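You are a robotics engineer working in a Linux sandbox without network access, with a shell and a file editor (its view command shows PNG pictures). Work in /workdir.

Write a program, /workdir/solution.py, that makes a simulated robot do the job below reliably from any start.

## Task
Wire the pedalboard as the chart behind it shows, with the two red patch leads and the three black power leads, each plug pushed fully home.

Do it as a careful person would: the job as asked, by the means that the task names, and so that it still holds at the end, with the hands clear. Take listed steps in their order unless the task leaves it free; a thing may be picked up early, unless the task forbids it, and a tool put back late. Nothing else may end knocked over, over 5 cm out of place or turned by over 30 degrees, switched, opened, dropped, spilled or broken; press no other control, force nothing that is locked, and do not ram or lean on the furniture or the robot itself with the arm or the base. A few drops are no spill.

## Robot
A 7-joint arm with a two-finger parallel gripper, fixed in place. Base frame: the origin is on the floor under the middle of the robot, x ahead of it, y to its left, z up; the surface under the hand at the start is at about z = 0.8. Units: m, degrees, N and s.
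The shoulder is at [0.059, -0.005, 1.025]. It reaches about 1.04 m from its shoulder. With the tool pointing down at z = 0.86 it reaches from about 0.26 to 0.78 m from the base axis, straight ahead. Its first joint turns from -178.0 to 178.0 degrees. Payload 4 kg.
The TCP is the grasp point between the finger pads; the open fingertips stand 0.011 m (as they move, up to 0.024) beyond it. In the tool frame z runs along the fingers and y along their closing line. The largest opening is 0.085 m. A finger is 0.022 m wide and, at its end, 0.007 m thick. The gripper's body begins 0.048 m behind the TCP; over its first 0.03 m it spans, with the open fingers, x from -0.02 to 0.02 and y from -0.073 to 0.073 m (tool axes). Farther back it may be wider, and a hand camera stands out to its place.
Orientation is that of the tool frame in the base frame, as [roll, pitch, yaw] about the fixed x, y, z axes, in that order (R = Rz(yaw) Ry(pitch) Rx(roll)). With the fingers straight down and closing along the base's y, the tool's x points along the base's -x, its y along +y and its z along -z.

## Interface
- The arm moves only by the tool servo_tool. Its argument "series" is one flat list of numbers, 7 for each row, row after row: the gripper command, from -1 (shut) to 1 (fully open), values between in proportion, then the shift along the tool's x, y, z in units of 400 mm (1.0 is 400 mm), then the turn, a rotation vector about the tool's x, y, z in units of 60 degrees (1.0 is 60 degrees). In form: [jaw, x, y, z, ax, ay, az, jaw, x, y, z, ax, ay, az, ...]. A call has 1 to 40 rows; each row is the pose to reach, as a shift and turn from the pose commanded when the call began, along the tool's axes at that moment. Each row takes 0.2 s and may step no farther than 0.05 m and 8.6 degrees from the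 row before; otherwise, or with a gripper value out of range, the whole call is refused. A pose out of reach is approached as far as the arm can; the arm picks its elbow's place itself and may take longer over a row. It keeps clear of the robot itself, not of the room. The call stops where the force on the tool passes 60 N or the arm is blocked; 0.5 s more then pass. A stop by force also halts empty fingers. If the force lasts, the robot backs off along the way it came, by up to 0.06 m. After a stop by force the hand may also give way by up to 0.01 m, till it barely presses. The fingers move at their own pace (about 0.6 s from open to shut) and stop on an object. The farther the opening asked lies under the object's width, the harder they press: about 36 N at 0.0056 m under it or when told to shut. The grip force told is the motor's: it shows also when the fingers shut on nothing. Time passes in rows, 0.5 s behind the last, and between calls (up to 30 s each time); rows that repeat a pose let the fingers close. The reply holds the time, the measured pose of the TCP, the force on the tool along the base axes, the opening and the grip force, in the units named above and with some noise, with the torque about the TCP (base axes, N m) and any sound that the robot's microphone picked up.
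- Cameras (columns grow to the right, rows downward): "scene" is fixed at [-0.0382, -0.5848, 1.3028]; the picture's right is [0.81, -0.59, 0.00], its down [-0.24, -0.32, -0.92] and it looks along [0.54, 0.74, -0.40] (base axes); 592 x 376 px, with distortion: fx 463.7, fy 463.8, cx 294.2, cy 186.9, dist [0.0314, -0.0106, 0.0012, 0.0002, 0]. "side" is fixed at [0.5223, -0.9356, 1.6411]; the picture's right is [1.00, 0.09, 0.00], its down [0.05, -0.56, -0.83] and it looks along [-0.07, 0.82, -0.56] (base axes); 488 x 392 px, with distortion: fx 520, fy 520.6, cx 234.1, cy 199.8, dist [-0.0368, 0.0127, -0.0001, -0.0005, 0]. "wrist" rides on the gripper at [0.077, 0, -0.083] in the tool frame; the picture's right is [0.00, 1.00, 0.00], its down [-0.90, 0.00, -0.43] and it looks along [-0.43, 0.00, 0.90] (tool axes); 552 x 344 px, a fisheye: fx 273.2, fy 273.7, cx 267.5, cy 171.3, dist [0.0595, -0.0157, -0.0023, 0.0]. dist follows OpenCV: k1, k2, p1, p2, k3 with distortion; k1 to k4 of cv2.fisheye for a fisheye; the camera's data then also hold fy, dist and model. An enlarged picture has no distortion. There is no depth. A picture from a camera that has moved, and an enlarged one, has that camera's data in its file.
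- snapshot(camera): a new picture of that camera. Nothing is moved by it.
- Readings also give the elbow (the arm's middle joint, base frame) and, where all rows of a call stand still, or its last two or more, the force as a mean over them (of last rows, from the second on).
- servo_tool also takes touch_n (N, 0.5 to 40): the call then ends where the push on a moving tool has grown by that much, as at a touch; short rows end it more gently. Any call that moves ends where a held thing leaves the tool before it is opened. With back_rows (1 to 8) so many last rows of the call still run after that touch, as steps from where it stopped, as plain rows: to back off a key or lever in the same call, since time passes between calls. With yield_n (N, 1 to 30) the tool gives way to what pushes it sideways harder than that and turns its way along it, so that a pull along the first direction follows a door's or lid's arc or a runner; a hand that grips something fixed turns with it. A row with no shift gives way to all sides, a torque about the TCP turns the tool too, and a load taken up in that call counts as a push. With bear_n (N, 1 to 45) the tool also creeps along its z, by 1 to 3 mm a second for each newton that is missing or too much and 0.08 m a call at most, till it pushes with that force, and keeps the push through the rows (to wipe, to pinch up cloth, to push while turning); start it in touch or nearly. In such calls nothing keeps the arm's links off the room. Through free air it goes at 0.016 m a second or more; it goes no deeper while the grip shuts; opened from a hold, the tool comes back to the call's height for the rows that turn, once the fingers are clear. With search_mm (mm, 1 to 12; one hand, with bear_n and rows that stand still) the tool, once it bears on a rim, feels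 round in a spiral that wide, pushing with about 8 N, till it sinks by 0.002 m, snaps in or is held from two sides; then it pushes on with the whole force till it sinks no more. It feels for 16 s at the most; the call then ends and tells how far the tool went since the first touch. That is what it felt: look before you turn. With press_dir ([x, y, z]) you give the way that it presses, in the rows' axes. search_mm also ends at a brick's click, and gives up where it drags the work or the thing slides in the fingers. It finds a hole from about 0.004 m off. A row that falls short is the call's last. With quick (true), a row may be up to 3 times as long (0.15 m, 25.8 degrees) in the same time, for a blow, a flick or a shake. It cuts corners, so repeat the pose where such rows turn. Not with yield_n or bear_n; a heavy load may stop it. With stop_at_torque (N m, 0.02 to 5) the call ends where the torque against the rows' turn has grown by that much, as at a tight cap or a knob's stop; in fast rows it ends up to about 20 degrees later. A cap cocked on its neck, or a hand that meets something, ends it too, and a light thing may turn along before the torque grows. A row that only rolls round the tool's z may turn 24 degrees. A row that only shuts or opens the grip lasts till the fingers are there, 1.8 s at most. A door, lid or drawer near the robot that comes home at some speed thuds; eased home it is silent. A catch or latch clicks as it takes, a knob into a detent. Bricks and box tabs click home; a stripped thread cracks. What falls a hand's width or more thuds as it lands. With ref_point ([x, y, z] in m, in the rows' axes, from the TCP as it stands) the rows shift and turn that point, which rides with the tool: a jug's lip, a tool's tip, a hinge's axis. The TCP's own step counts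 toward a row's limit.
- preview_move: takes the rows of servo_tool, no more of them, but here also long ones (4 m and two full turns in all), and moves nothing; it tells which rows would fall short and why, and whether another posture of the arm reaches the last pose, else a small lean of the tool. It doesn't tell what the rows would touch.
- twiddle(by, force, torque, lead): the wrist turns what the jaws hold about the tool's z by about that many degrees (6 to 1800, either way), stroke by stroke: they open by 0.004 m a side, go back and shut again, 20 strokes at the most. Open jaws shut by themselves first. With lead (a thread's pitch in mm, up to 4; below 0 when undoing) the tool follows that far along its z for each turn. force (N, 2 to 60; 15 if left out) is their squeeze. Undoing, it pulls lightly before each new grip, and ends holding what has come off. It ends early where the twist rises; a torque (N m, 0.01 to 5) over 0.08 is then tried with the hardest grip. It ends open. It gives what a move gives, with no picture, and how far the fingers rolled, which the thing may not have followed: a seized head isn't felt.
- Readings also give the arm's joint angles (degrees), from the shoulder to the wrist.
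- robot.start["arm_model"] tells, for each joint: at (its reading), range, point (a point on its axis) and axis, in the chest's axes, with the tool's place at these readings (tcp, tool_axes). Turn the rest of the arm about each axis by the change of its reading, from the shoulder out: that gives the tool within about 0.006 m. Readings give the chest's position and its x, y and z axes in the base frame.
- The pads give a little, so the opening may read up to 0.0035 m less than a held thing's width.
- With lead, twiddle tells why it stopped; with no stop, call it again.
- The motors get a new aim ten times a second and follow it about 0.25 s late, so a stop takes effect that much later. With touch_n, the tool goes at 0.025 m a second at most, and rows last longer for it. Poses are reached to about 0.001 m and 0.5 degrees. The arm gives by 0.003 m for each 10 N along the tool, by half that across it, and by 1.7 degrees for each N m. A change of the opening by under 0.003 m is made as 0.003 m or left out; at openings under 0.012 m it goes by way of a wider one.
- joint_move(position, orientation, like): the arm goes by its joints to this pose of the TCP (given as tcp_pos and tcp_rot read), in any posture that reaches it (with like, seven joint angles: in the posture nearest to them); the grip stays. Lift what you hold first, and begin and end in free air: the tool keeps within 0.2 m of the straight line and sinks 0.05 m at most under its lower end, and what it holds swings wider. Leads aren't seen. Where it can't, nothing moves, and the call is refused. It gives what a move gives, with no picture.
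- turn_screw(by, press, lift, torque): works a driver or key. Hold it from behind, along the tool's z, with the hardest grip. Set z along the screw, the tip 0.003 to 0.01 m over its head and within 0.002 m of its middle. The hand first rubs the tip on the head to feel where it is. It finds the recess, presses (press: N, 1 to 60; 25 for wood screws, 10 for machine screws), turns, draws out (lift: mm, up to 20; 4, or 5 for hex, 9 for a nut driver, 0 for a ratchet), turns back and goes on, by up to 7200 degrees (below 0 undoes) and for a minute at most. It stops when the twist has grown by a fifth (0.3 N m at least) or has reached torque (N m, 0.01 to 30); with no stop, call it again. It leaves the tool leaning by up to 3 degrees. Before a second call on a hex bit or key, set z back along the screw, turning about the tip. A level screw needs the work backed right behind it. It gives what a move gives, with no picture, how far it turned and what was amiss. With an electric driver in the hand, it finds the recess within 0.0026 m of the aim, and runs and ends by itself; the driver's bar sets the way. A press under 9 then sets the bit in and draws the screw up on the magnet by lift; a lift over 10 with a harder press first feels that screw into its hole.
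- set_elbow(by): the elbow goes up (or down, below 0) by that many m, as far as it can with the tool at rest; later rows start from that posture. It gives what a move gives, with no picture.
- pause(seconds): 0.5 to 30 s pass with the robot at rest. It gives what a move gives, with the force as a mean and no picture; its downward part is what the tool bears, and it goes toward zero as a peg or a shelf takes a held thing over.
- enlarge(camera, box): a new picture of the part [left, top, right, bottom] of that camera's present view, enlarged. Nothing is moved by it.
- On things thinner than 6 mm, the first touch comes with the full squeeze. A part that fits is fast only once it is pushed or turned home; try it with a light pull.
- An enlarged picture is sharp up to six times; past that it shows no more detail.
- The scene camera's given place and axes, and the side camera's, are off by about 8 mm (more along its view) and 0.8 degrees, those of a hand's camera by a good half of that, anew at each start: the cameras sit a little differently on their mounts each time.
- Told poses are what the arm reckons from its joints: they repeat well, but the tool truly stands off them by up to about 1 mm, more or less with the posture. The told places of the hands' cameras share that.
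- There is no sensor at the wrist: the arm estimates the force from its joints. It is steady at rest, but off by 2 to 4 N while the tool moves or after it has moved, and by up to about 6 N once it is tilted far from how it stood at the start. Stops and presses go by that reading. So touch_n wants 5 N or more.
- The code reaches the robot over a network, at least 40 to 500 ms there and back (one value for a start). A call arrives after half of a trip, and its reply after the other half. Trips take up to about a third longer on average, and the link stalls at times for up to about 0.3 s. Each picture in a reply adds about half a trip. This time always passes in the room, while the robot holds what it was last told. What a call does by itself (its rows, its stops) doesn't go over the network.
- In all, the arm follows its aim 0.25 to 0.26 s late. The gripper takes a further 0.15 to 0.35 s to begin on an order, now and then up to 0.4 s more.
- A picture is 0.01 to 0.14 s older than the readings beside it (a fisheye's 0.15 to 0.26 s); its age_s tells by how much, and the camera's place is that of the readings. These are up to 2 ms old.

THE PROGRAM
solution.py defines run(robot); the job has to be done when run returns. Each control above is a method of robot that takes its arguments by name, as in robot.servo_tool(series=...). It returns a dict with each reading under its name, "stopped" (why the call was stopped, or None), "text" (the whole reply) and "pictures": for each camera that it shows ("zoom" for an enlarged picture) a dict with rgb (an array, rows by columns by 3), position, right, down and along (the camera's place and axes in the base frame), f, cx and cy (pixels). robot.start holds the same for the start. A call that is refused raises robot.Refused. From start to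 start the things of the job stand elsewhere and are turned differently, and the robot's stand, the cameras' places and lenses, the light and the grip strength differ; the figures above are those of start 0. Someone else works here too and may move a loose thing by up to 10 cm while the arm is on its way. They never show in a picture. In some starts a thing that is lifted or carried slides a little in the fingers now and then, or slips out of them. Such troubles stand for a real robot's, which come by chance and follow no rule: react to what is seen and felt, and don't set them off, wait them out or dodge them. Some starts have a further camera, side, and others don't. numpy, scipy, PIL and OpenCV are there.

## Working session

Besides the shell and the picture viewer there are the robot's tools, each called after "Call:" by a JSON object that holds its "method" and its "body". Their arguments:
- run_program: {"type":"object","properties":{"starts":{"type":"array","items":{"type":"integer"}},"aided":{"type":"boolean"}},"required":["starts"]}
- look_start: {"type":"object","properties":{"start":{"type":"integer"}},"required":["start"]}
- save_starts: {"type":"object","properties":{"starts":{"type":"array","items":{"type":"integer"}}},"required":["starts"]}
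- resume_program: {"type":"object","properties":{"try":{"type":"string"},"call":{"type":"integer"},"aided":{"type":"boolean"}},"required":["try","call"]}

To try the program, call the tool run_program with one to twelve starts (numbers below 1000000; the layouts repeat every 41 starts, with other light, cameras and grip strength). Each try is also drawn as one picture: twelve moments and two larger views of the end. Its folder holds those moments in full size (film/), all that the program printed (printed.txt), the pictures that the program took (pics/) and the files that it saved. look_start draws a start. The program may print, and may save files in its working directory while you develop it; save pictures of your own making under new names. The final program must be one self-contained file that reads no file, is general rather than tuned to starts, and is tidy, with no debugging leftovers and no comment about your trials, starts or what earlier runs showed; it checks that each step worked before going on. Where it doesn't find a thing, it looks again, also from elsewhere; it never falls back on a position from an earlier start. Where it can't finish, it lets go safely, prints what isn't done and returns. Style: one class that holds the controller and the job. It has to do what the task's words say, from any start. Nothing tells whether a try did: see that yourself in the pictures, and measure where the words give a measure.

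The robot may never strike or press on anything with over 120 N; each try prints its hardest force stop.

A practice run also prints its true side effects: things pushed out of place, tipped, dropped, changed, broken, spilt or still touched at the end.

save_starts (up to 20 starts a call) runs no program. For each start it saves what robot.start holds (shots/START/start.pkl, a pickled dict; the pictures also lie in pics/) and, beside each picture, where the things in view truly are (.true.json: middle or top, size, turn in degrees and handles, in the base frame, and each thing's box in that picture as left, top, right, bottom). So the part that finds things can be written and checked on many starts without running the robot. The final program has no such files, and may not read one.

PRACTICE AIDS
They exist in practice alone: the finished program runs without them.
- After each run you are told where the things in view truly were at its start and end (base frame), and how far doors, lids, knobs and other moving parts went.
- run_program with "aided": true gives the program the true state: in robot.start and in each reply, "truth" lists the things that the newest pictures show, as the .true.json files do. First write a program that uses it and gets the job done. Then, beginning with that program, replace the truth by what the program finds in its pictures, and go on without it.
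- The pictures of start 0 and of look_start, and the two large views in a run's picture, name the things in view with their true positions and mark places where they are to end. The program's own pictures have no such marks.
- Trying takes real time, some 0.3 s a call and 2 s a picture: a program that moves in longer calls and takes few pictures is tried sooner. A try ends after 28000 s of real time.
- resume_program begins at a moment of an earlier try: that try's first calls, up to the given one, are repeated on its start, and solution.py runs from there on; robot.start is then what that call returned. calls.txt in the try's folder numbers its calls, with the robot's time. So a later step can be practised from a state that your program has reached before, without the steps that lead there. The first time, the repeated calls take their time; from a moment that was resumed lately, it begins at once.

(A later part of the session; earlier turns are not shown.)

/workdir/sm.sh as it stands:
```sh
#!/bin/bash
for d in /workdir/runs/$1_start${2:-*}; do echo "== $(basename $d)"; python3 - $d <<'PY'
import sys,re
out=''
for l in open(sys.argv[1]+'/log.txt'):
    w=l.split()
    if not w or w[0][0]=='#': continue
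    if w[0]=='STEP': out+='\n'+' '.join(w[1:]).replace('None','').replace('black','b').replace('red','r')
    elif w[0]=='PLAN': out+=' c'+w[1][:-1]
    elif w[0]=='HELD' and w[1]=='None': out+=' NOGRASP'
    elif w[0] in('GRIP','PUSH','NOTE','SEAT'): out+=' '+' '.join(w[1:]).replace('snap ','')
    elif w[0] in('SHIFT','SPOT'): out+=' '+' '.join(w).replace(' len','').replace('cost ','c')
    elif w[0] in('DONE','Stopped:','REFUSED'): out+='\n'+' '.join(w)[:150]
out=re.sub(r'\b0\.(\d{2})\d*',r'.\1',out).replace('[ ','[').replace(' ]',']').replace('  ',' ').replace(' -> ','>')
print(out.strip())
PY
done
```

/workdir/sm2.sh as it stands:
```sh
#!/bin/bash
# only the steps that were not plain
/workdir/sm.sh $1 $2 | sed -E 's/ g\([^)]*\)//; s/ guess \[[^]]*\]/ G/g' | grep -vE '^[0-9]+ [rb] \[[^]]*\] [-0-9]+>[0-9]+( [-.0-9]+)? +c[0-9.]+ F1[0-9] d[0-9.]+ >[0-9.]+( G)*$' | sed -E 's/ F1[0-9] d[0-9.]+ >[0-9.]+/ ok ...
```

Call:
{"method": "run_program", "body": {"starts": [247,250,251,258,265,266,268,270,272,274,275,277]}}

```text
start 247: the program ran to its end; ended at 1004 s after 449 calls; force stops 0; side effects: none; picture: runs/054_start247/film.png
truly, at the start (base frame, m): red patch lead middle [0.268, 0.468, 0.803]; patch plug middle [0.321, 0.361, 0.807], turned 138.0 degrees; patch plug middle [0.359, 0.391, 0.807], turned -152.0 degrees; red patch lead middle [0.6, 0.155, 0.803]; patch plug middle [0.495, 0.213, 0.807], turned -148.0 degrees; patch plug middle [0.526, 0.25, 0.807], turned -156.0 degrees; black power lead middle [0.159, 0.457, 0.802]; power plug middle [0.192, 0.35, 0.805], turned -162.0 degrees; power plug middle [0.234, 0.373, 0.805], turned 50.0 degrees; black power lead middle [0.414, 0.184, 0.802]; power plug middle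 [0.311, 0.227, 0.805], turned -133.0 degrees; power plug middle [0.339, 0.266, 0.805], turned 77.0 degrees; black power lead middle [0.585, 0.056, 0.802]; power plug middle [0.479, 0.09, 0.805], turned -129.0 degrees; power plug middle [0.503, 0.132, 0.805], turned 82.0 degrees
truly, at the end (base frame, m): red patch lead middle [0.322, 0.345, 0.826]; patch plug middle [0.42, 0.41, 0.849], turned 155.0 degrees; patch plug middle [0.373, 0.452, 0.849], turned 142.0 degrees; red patch lead middle [0.483, 0.222, 0.828]; patch plug middle [0.467, 0.369, 0.849], turned -38.0 degrees; patch plug middle [0.626, 0.228, 0.849], turned 135.0 degrees; black power lead middle [0.375, 0.365, 0.85]; power plug middle [0.514, 0.316, 0.849], turned 169.0 degrees; power plug middle [0.345, 0.467, 0.849], turned 139.0 degrees; black power lead middle [0.423, 0.261, 0.825]; power plug middle [0.439, 0.384, 0.849], turned -34.0 degrees; power plug middle [0.541, 0.293, 0.849], turned 8.0 degrees; black power lead middle [0.538, 0.156, 0.826]; power plug middle [0.568, 0.27, 0.849], turned -34.0 degrees; power plug middle [0.645, 0.202, 0.849], turned 7.0 degrees; pedalboard middle [0.542, 0.389, 0.845], turned -41.0 degrees

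start 250: the program ran to its end; ended at 872 s after 396 calls; force stops 0; side effects: none; picture: runs/054_start250/film.png
truly, at the start (base frame, m): red patch lead middle [0.318, 0.492, 0.803]; patch plug middle [0.366, 0.383, 0.807], turned 136.0 degrees; patch plug middle [0.405, 0.411, 0.807], turned -155.0 degrees; red patch lead middle [0.584, 0.3, 0.803]; patch plug middle [0.465, 0.297, 0.807], turned -117.0 degrees; patch plug middle [0.473, 0.344, 0.807], turned -125.0 degrees; black power lead middle [0.168, 0.487, 0.802]; power plug middle [0.257, 0.419, 0.805], turned -132.0 degrees; power plug middle [0.277, 0.462, 0.805], turned 87.0 degrees; black power lead middle [0.361, 0.252, 0.802]; power plug middle [0.29, 0.338, 0.805], turned 150.0 degrees; power plug middle [0.333, 0.36, 0.805], turned 38.0 degrees; black power lead middle [0.568, 0.127, 0.802]; power plug middle [0.477, 0.192, 0.805], turned -147.0 degrees; power plug middle [0.513, 0.224, 0.805], turned 64.0 degrees
truly, at the end (base frame, m): red patch lead middle [0.344, 0.426, 0.832]; patch plug middle [0.415, 0.5, 0.849], turned -43.0 degrees; patch plug middle [0.369, 0.543, 0.849], turned -43.0 degrees; red patch lead middle [0.472, 0.311, 0.826]; patch plug middle [0.461, 0.458, 0.849], turned -40.0 degrees; patch plug middle [0.616, 0.313, 0.849], turned 134.0 degrees; black power lead middle [0.363, 0.415, 0.829]; power plug middle [0.508, 0.404, 0.849], turned -45.0 degrees; power plug middle [0.342, 0.559, 0.849], turned 162.0 degrees; black power lead middle [0.415, 0.351, 0.825]; power plug middle [0.433, 0.474, 0.849], turned -38.0 degrees; power plug middle [0.534, 0.38, 0.849], turned 105.0 degrees; black power lead middle [0.526, 0.244, 0.826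]; power plug middle [0.559, 0.356, 0.849], turned -41.0 degrees; power plug middle [0.634, 0.286, 0.849], turned 132.0 degrees; pedalboard middle [0.537, 0.476, 0.845], turned -43.0 degrees
truly, parts that move: left low cupboard door turns from 0 (shut) to 108 (open) degrees: 0 at the start, 0 to 0 on the way, 0 at the end

start 251: the program ran to its end; ended at 956 s after 409 calls; force stops 0; side effects: none; picture: runs/054_start251/film.png
truly, at the start (base frame, m): red patch lead middle [0.276, 0.64, 0.803]; patch plug middle [0.322, 0.53, 0.807], turned 134.0 degrees; patch plug middle [0.361, 0.557, 0.807], turned -156.0 degrees; red patch lead middle [0.538, 0.42, 0.803]; patch plug middle [0.418, 0.424, 0.807], turned -120.0 degrees; patch plug middle [0.429, 0.471, 0.807], turned -128.0 degrees; black power lead middle [0.125, 0.622, 0.802]; power plug middle [0.196, 0.536, 0.805], turned 60.0 degrees; power plug middle [0.226, 0.574, 0.805], turned -144.0 degrees; black power lead middle [0.327, 0.351, 0.802]; power plug middle [0.251, 0.433, 0.805], turned 71.0 degrees; power plug middle [0.292, 0.457, 0.805], turned 42.0 degrees; black power lead middle [0.593, 0.185, 0.802]; power plug middle [0.497, 0.242, 0.805], turned -142.0 degrees; power plug middle [0.53, 0.277, 0.805], turned 69.0 degrees
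truly, at the end (base frame, m): red patch lead middle [0.287, 0.54, 0.826]; patch plug middle [0.39, 0.598, 0.849], turned -155.0 degrees; patch plug middle [0.346, 0.643, 0.849], turned 139.0 degrees; red patch lead middle [0.436, 0.408, 0.828]; patch plug middle [0.433, 0.553, 0.849], turned 68.0 degrees; patch plug middle [0.582, 0.402, 0.849], turned 132.0 degrees; black power lead middle [0.334, 0.513, 0.834]; power plug middle [0.478, 0.498, 0.849], turned -48.0 degrees; power plug middle [0.319, 0.66, 0.849], turned 139.0 degrees; black power lead middle [0.383, 0.449, 0.826]; power plug middle [0.406, 0.57, 0.849], turned -41.0 degrees; power plug middle [0.503, 0.473, 0.849], turned -24.0 degrees; black power lead middle [0.488, 0.338, 0.826]; power plug middle [0.527, 0.447, 0.849], turned 117.0 degrees; power plug middle [0.599, 0.374, 0.849], turned 131.0 degrees; pedalboard middle [0.511, 0.568, 0.845], turned -46.0 degrees

start 258: the program ran to its end; ended at 1013 s after 452 calls; force stops 0; side effects: none; picture: runs/054_start258/film.png
truly, at the start (base frame, m): red patch lead middle [0.216, 0.576, 0.803]; patch plug middle [0.288, 0.481, 0.807], turned 148.0 degrees; patch plug middle [0.32, 0.517, 0.807], turned -142.0 degrees; red patch lead middle [0.502, 0.318, 0.804]; patch plug middle [0.389, 0.358, 0.807], turned -120.0 degrees; patch plug middle [0.414, 0.399, 0.807], turned -122.0 degrees; black power lead middle [0.113, 0.586, 0.802]; power plug middle [0.164, 0.486, 0.805], turned -151.0 degrees; power plug middle [0.201, 0.516, 0.805], turned 135.0 degrees; black power lead middle [0.355, 0.321, 0.802]; power plug middle [0.259, 0.378, 0.805], turned -144.0 degrees; power plug middle [0.292, 0.413, 0.805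], turned 60.0 degrees; black power lead middle [0.534, 0.236, 0.802]; power plug middle [0.442, 0.297, 0.805], turned -144.0 degrees; power plug middle [0.475, 0.332, 0.805], turned 63.0 degrees; pedalboard middle [0.431, 0.558, 0.845], turned -48.0 degrees
truly, at the end (base frame, m): red patch lead middle [0.206, 0.542, 0.826]; patch plug middle [0.312, 0.594, 0.849], turned -52.0 degrees; patch plug middle [0.27, 0.641, 0.849], turned 135.0 degrees; red patch lead middle [0.348, 0.402, 0.83]; patch plug middle [0.353, 0.548, 0.849], turned 129.0 degrees; patch plug middle [0.494, 0.389, 0.849], turned 129.0 degrees; black power lead middle [0.251, 0.512, 0.834]; power plug middle [0.395, 0.49, 0.849], turned -61.0 degrees; power plug middle [0.244, 0.66, 0.849], turned 134.0 degrees; black power lead middle [0.297, 0.446, 0.825]; power plug middle [0.327, 0.566, 0.849], turned -43.0 degrees; power plug middle [0.418, 0.464, 0.849], turned 32.0 degrees; black power lead middle [0.396, 0.332, 0.826]; power plug middle [0.442, 0.437, 0.849], turned -43.0 degrees; power plug middle [0.51, 0.361, 0.849], turned 126.0 degrees; pedalboard middle [0.431, 0.558, 0.845], turned -48.0 degrees

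start 265: the program ran to its end; ended at 1185 s after 479 calls; force stops 0; side effects: none; picture: runs/054_start265/film.png
truly, at the start (base frame, m): red patch lead middle [0.306, 0.468, 0.803]; patch plug middle [0.382, 0.376, 0.807], turned 150.0 degrees; patch plug middle [0.412, 0.413, 0.807], turned -140.0 degrees; red patch lead middle [0.558, 0.211, 0.803]; patch plug middle [0.457, 0.273, 0.807], turned -150.0 degrees; patch plug middle [0.49, 0.308, 0.807], turned -157.0 degrees; black power lead middle [0.186, 0.53, 0.802]; power plug middle [0.204, 0.419, 0.805], turned -169.0 degrees; power plug middle [0.248, 0.437, 0.805], turned 117.0 degrees; black power lead middle [0.39, 0.27, 0.802]; power plug middle [0.3, 0.337, 0.805], turned -150.0 degrees; power plug middle [0.337, 0.368, 0.805], turned 54.0 degrees; black power lead middle [0.535, 0.044, 0.801]; power plug middle [0.498, 0.149, 0.805], turned 7.0 degrees; power plug middle [0.546, 0.155, 0.805], turned 7.0 degrees
truly, at the end (base frame, m): red patch lead middle [0.337, 0.416, 0.845]; patch plug middle [0.42, 0.482, 0.849], turned -47.0 degrees; patch plug middle [0.376, 0.527, 0.849], turned -46.0 degrees; red patch lead middle [0.464, 0.292, 0.829]; patch plug middle [0.463, 0.437, 0.849], turned -38.0 degrees; patch plug middle [0.611, 0.284, 0.849], turned 132.0 degrees; black power lead middle [0.363, 0.397, 0.848]; power plug middle [0.508, 0.381, 0.849], turned -44.0 degrees; power plug middle [0.35, 0.544, 0.849], turned -46.0 degrees; black power lead middle [0.421, 0.327, 0.825]; power plug middle [0.436, 0.455, 0.849], turned -31.0 degrees; power plug middle [0.532, 0.356, 0.849], turned 126.0 degrees; black power lead middle [0.515, 0.222, 0.825];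 power plug middle [0.556, 0.331, 0.849], turned -41.0 degrees; power plug middle [0.627, 0.257, 0.849], turned 128.0 degrees; pedalboard middle [0.54, 0.451, 0.845], turned -46.0 degrees

start 266: the program ran to its end; ended at 1175 s after 469 calls; force stops 0; side effects: none; picture: runs/054_start266/film.png
truly, at the start (base frame, m): red patch lead middle [0.199, 0.558, 0.803]; patch plug middle [0.292, 0.483, 0.807], turned 168.0 degrees; patch plug middle [0.314, 0.525, 0.807], turned -131.0 degrees; red patch lead middle [0.587, 0.213, 0.803]; patch plug middle [0.501, 0.296, 0.807], turned -153.0 degrees; patch plug middle [0.54, 0.323, 0.807], turned 69.0 degrees; black power lead middle [0.194, 0.733, 0.801]; power plug middle [0.192, 0.621, 0.805], turned -169.0 degrees; power plug middle [0.239, 0.631, 0.805], turned -169.0 degrees; black power lead middle [0.384, 0.243, 0.802]; power plug middle [0.294, 0.309, 0.805], turned -148.0 degrees; power plug middle [0.33, 0.34, 0.805], turned 63.0 degrees; black power lead middle [0.49, 0.272, 0.802]; power plug middle [0.433, 0.35, 0.805], turned -141.0 degrees; power plug middle [0.466, 0.385, 0.805], turned 58.0 degrees
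truly, at the end (base frame, m): red patch lead middle [0.316, 0.438, 0.826]; patch plug middle [0.416, 0.499, 0.849], turned 173.0 degrees; patch plug middle [0.37, 0.542, 0.849], turned 139.0 degrees; red patch lead middle [0.469, 0.311, 0.828]; patch plug middle [0.461, 0.456, 0.849], turned 23.0 degrees; patch plug middle [0.616, 0.31, 0.849], turned 134.0 degrees; black power lead middle [0.363, 0.412, 0.834]; power plug middle [0.508, 0.402, 0.849], turned -45.0 degrees; power plug middle [0.343, 0.559, 0.849], turned 138.0 degrees; black power lead middle [0.414, 0.35, 0.826]; power plug middle [0.434, 0.472, 0.849], turned -42.0 degrees; power plug middle [0.533, 0.378, 0.849], turned 1.0 degrees; black power lead middle [0.507, 0.273, 0.829]; power plug middle [0.559, 0.354, 0.849], turned 136.0 degrees; power plug middle [0.633, 0.283, 0.849], turned 133.0 degrees; pedalboard middle [0.538, 0.473, 0.845], turned -43.0 degrees

start 268: the program ran to its end; ended at 1389 s after 558 calls; force stops 0; side effects: none; picture: runs/054_start268/film.png
truly, at the start (base frame, m): red patch lead middle [0.457, 0.175, 0.803]; patch plug middle [0.464, 0.055, 0.807], turned 82.0 degrees; patch plug middle [0.51, 0.069, 0.807], turned -171.0 degrees; red patch lead middle [0.496, -0.224, 0.803]; patch plug middle [0.452, -0.113, 0.807], turned 173.0 degrees; patch plug middle [0.5, -0.105, 0.807], turned 165.0 degrees; black power lead middle [0.402, 0.33, 0.802]; power plug middle [0.343, 0.235, 0.805], turned 149.0 degrees; power plug middle [0.388, 0.219, 0.805], turned 3.0 degrees; black power lead middle [0.41, 0.035, 0.802]; power plug middle [0.381, 0.143, 0.805], turned 169.0 degrees; power plug middle [0.429, 0.146, 0.805], turned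 14.0 degrees; black power lead middle [0.372, -0.325, 0.802]; power plug middle [0.358, -0.214, 0.805], turned 166.0 degrees; power plug middle [0.406, -0.218, 0.805], turned 15.0 degrees
truly, at the end (base frame, m): red patch lead middle [0.426, 0.163, 0.826]; patch plug middle [0.541, 0.13, 0.849], turned 149.0 degrees; patch plug middle [0.539, 0.193, 0.849], turned 96.0 degrees; red patch lead middle [0.445, -0.04, 0.827]; patch plug middle [0.542, 0.068, 0.849], turned -77.0 degrees; patch plug middle [0.547, -0.144, 0.849], turned 89.0 degrees; black power lead middle [0.444, 0.105, 0.827]; power plug middle [0.536, -0.003, 0.849], turned -129.0 degrees; power plug middle [0.531, 0.224, 0.849], turned 96.0 degrees; black power lead middle [0.435, 0.037, 0.826]; power plug middle [0.534, 0.099, 0.849], turned -23.0 degrees; power plug middle [0.537, -0.038, 0.849], turned 90.0 degrees; black power lead middle [0.434, -0.126, 0.825]; power plug middle [0.538, -0.073, 0.849], turned 71.0 degrees; power plug middle [0.54, -0.176, 0.849], turned 85.0 degrees; pedalboard middle [0.608, 0.026, 0.845], turned -89.0 degrees

start 270: the program ran to its end; ended at 939 s after 410 calls; force stops 0; side effects: none; picture: runs/054_start270/film.png
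truly, at the start (base frame, m): red patch lead middle [0.287, 0.639, 0.803]; patch plug middle [0.337, 0.531, 0.807], turned 136.0 degrees; patch plug middle [0.375, 0.559, 0.807], turned -154.0 degrees; red patch lead middle [0.579, 0.269, 0.803]; patch plug middle [0.504, 0.362, 0.807], turned -170.0 degrees; patch plug middle [0.546, 0.384, 0.807], turned -174.0 degrees; black power lead middle [0.109, 0.669, 0.802]; power plug middle [0.134, 0.56, 0.805], turned -174.0 degrees; power plug middle [0.177, 0.581, 0.805], turned -162.0 degrees; black power lead middle [0.351, 0.312, 0.802]; power plug middle [0.289, 0.405, 0.806], turned 22.0 degrees; power plug middle [0.333, 0.422, 0.806], turned 22.0 degrees; black power lead middle [0.552, 0.179, 0.802]; power plug middle [0.465, 0.248, 0.805], turned -152.0 degrees; power plug middle [0.502, 0.279, 0.805], turned 54.0 degrees
truly, at the end (base frame, m): red patch lead middle [0.309, 0.52, 0.827]; patch plug middle [0.409, 0.582, 0.849], turned 175.0 degrees; patch plug middle [0.363, 0.625, 0.849], turned 138.0 degrees; red patch lead middle [0.46, 0.393, 0.829]; patch plug middle [0.454, 0.539, 0.849], turned -3.0 degrees; patch plug middle [0.607, 0.391, 0.849], turned 133.0 degrees; black power lead middle [0.353, 0.502, 0.837]; power plug middle [0.5, 0.484, 0.849], turned -41.0 degrees; power plug middle [0.336, 0.642, 0.849], turned -48.0 degrees; black power lead middle [0.406, 0.432, 0.826]; power plug middle [0.426, 0.555, 0.849], turned -40.0 degrees; power plug middle [0.525, 0.46, 0.849], turned -36.0 degrees; black power lead middle [0.516, 0.324, 0.826]; power plug middle [0.551, 0.436, 0.849], turned -41.0 degrees; power plug middle [0.624, 0.365, 0.849], turned 118.0 degrees; pedalboard middle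 [0.53, 0.555, 0.845], turned -44.0 degrees

start 272: the program ran to its end; ended at 1213 s after 503 calls; force stops 0; side effects: none; picture: runs/054_start272/film.png
truly, at the start (base frame, m): red patch lead middle [0.307, 0.477, 0.803]; patch plug middle [0.344, 0.364, 0.807], turned 129.0 degrees; patch plug middle [0.385, 0.387, 0.807], turned -161.0 degrees; red patch lead middle [0.508, 0.124, 0.804]; patch plug middle [0.461, 0.234, 0.807], turned 11.0 degrees; patch plug middle [0.508, 0.244, 0.807], turned 11.0 degrees; black power lead middle [0.189, 0.434, 0.802]; power plug middle [0.246, 0.338, 0.805], turned -148.0 degrees; power plug middle [0.281, 0.371, 0.805], turned 138.0 degrees; black power lead middle [0.424, 0.18, 0.802]; power plug middle [0.366, 0.245, 0.805], turned -134.0 degrees; power plug middle [0.394, 0.284, 0.805], turned 85.0 degrees; black power lead middle [0.569, 0.063, 0.803]; power plug middle [0.471, 0.113, 0.808], turned 53.0 degrees; power plug middle [0.494, 0.146, 0.806], turned -131.0 degrees
truly, at the end (base frame, m): red patch lead middle [0.314, 0.371, 0.833]; patch plug middle [0.401, 0.443, 0.849], turned 145.0 degrees; patch plug middle [0.356, 0.487, 0.849], turned 138.0 degrees; red patch lead middle [0.453, 0.253, 0.826]; patch plug middle [0.446, 0.4, 0.849], turned -41.0 degrees; patch plug middle [0.598, 0.251, 0.849], turned 132.0 degrees; black power lead middle [0.346, 0.361, 0.826]; power plug middle [0.492, 0.345, 0.849], turned -44.0 degrees; power plug middle [0.329, 0.504, 0.849], turned 136.0 degrees; black power lead middle [0.381, 0.355, 0.839]; power plug middle [0.418, 0.416, 0.849], turned 140.0 degrees; power plug middle [0.516, 0.321, 0.849], turned 120.0 degrees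; black power lead middle [0.499, 0.213, 0.829]; power plug middle [0.542, 0.296, 0.849], turned 136.0 degrees; power plug middle [0.615, 0.224, 0.849], turned 135.0 degrees; pedalboard middle [0.523, 0.416, 0.845], turned -44.0 degrees

start 274: the program ran to its end; ended at 957 s after 425 calls; force stops 0; side effects: none; picture: runs/054_start274/film.png
truly, at the start (base frame, m): red patch lead middle [0.351, 0.526, 0.803]; patch plug middle [0.411, 0.423, 0.807], turned 141.0 degrees; patch plug middle [0.447, 0.455, 0.807], turned -149.0 degrees; red patch lead middle [0.613, 0.303, 0.803]; patch plug middle [0.498, 0.336, 0.807], turned -134.0 degrees; patch plug middle [0.52, 0.378, 0.807], turned -142.0 degrees; black power lead middle [0.139, 0.581, 0.802]; power plug middle [0.197, 0.486, 0.805], turned -148.0 degrees; power plug middle [0.232, 0.519, 0.805], turned 64.0 degrees; black power lead middle [0.383, 0.444, 0.802]; power plug middle [0.295, 0.513, 0.805], turned -151.0 degrees; power plug middle [0.332, 0.543, 0.805], turned 52.0 degrees; black power lead middle [0.54, 0.178, 0.802]; power plug middle [0.446, 0.239, 0.805], turned -144.0 degrees; power plug middle [0.48, 0.273, 0.805], turned 67.0 degrees
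truly, at the end (base frame, m): red patch lead middle [0.312, 0.492, 0.826]; patch plug middle [0.412, 0.555, 0.849], turned -52.0 degrees; patch plug middle [0.366, 0.597, 0.849], turned 142.0 degrees; red patch lead middle [0.467, 0.367, 0.83]; patch plug middle [0.458, 0.513, 0.849], turned 129.0 degrees; patch plug middle [0.615, 0.369, 0.849], turned 135.0 degrees; black power lead middle [0.362, 0.466, 0.835]; power plug middle [0.506, 0.459, 0.849], turned -45.0 degrees; power plug middle [0.338, 0.613, 0.849], turned 139.0 degrees; black power lead middle [0.414, 0.405, 0.825]; power plug middle [0.43, 0.528, 0.849], turned -15.0 degrees; power plug middle [0.532, 0.436, 0.849], turned -41.0 degrees; black power lead middle [0.525, 0.299, 0.826]; power plug middle [0.557, 0.412, 0.849], turned -36.0 degrees; power plug middle [0.633, 0.343, 0.849], turned 125.0 degrees; pedalboard middle [0.534, 0.531, 0.845], turned -42.0 degrees

start 275: the program ran to its end; ended at 1242 s after 542 calls; force stops 0; side effects: none; picture: runs/054_start275/film.png
truly, at the start (base frame, m): red patch lead middle [0.324, 0.55, 0.803]; patch plug middle [0.377, 0.443, 0.807], turned 138.0 degrees; patch plug middle [0.414, 0.473, 0.807], turned -152.0 degrees; red patch lead middle [0.601, 0.273, 0.803]; patch plug middle [0.495, 0.327, 0.807], turned -146.0 degrees; patch plug middle [0.525, 0.365, 0.807], turned -154.0 degrees; black power lead middle [0.16, 0.556, 0.802]; power plug middle [0.229, 0.468, 0.805], turned -140.0 degrees; power plug middle [0.259, 0.505, 0.805], turned 146.0 degrees; black power lead middle [0.395, 0.326, 0.802]; power plug middle [0.295, 0.376, 0.805], turned -139.0 degrees; power plug middle [0.326, 0.414, 0.805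], turned 64.0 degrees; black power lead middle [0.546, 0.161, 0.802]; power plug middle [0.464, 0.238, 0.805], turned -154.0 degrees; power plug middle [0.504, 0.265, 0.805], turned 54.0 degrees; pedalboard middle [0.547, 0.5, 0.845], turned -48.0 degrees
truly, at the end (base frame, m): red patch lead middle [0.321, 0.482, 0.827]; patch plug middle [0.428, 0.535, 0.849], turned -49.0 degrees; patch plug middle [0.385, 0.581, 0.849], turned 137.0 degrees; red patch lead middle [0.464, 0.348, 0.829]; patch plug middle [0.469, 0.489, 0.849], turned -45.0 degrees; patch plug middle [0.612, 0.331, 0.849], turned 130.0 degrees; black power lead middle [0.406, 0.422, 0.83]; power plug middle [0.535, 0.405, 0.849], turned -68.0 degrees; power plug middle [0.443, 0.507, 0.849], turned 134.0 degrees; black power lead middle [0.372, 0.464, 0.859]; power plug middle [0.359, 0.6, 0.849], turned 135.0 degrees; power plug middle [0.511, 0.431, 0.849], turned 111.0 degrees; black power lead middle [0.516, 0.269, 0.826]; power plug middle [0.559, 0.379, 0.849], turned -45.0 degrees; power plug middle [0.627, 0.303, 0.849], turned 2.0 degrees; pedalboard middle [0.547, 0.5, 0.845], turned -48.0 degrees

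start 277: the program ran to its end; ended at 1023 s after 427 calls; force stops 0; side effects: none; picture: runs/054_start277/film.png
truly, at the start (base frame, m): red patch lead middle [0.223, 0.544, 0.803]; patch plug middle [0.262, 0.432, 0.807], turned 130.0 degrees; patch plug middle [0.303, 0.456, 0.807], turned -160.0 degrees; red patch lead middle [0.511, 0.204, 0.803]; patch plug middle [0.408, 0.265, 0.807], turned -149.0 degrees; patch plug middle [0.44, 0.3, 0.807], turned -158.0 degrees; black power lead middle [0.03, 0.503, 0.802]; power plug middle [0.132, 0.457, 0.805], turned -103.0 degrees; power plug middle [0.142, 0.504, 0.805], turned -102.0 degrees; black power lead middle [0.368, 0.237, 0.803]; power plug middle [0.327, 0.305, 0.806], turned -21.0 degrees; power plug middle [0.358, 0.342, 0.805], turned 62.0 degrees; black power lead middle [0.498, 0.096, 0.802]; power plug middle [0.416, 0.172, 0.806], turned 155.0 degrees; power plug middle [0.456, 0.2, 0.805], turned 47.0 degrees; pedalboard middle [0.463, 0.466, 0.845], turned -42.0 degrees
truly, at the end (base frame, m): red patch lead middle [0.244, 0.425, 0.827]; patch plug middle [0.342, 0.49, 0.849], turned 142.0 degrees; patch plug middle [0.296, 0.532, 0.849], turned 140.0 degrees; red patch lead middle [0.4, 0.304, 0.826]; patch plug middle [0.389, 0.448, 0.849], turned -19.0 degrees; patch plug middle [0.547, 0.306, 0.849], turned 136.0 degrees; black power lead middle [0.291, 0.402, 0.834]; power plug middle [0.437, 0.395, 0.849], turned -67.0 degrees; power plug middle [0.268, 0.547, 0.849], turned 141.0 degrees; black power lead middle [0.351, 0.397, 0.832]; power plug middle [0.361, 0.464, 0.849], turned -43.0 degrees; power plug middle [0.463, 0.372, 0.849], turned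 -48.0 degrees; black power lead middle [0.459, 0.235, 0.825]; power plug middle [0.489, 0.348, 0.849], turned 118.0 degrees; power plug middle [0.565, 0.28, 0.849], turned -37.0 degrees; pedalboard middle [0.465, 0.467, 0.845], turned -42.0 degrees
```

```bash
cd /workdir; ./sm2.sh 054 2>&1 | grep -E "^==|FAIL|fail|GIVEWAY|TURNOVER|RESEAT|HAUL|moved|nolineup|search|REFUSED|Stopped|held|DONE|F2[0-9]" | cut -c1-190
```

```text
== 054_start247
10 b [-.13 .10] -80>1 c1.8 nose SPOT [-.11 .22] 64 SHIFT .12 back .18 held
DONE 10 449
== 054_start250
4 r [-.06 -.05] 124>9 .01 c0.1 DRAWn ok moved [4.7 2. 0.3] located [-0.7 0.4 0.3]
DONE 10 396
== 054_start251
DONE 10 409
== 054_start258
DONE 10 452
== 054_start265
DONE 10 479
== 054_start266
DONE 10 469
== 054_start268
16 b [-.12 .03] 141>7 c0.6 DRAW carryfail .01 True [-.13 .03 .13] held
DONE 10 558
== 054_start270
DONE 10 410
== 054_start272
DONE 10 503
== 054_start274
DONE 10 425
== 054_start275
12 b [-.15 0.1] 109>6 c0.5 nose SPOT [-.14 .23] 109 SHIFT .16 back .22 held GIVEWAY G
14 b [-.37 .02] -177>1 HAUL SHIFT .13 back .17 held
DONE 10 542
== 054_start277
DONE 10 427
```

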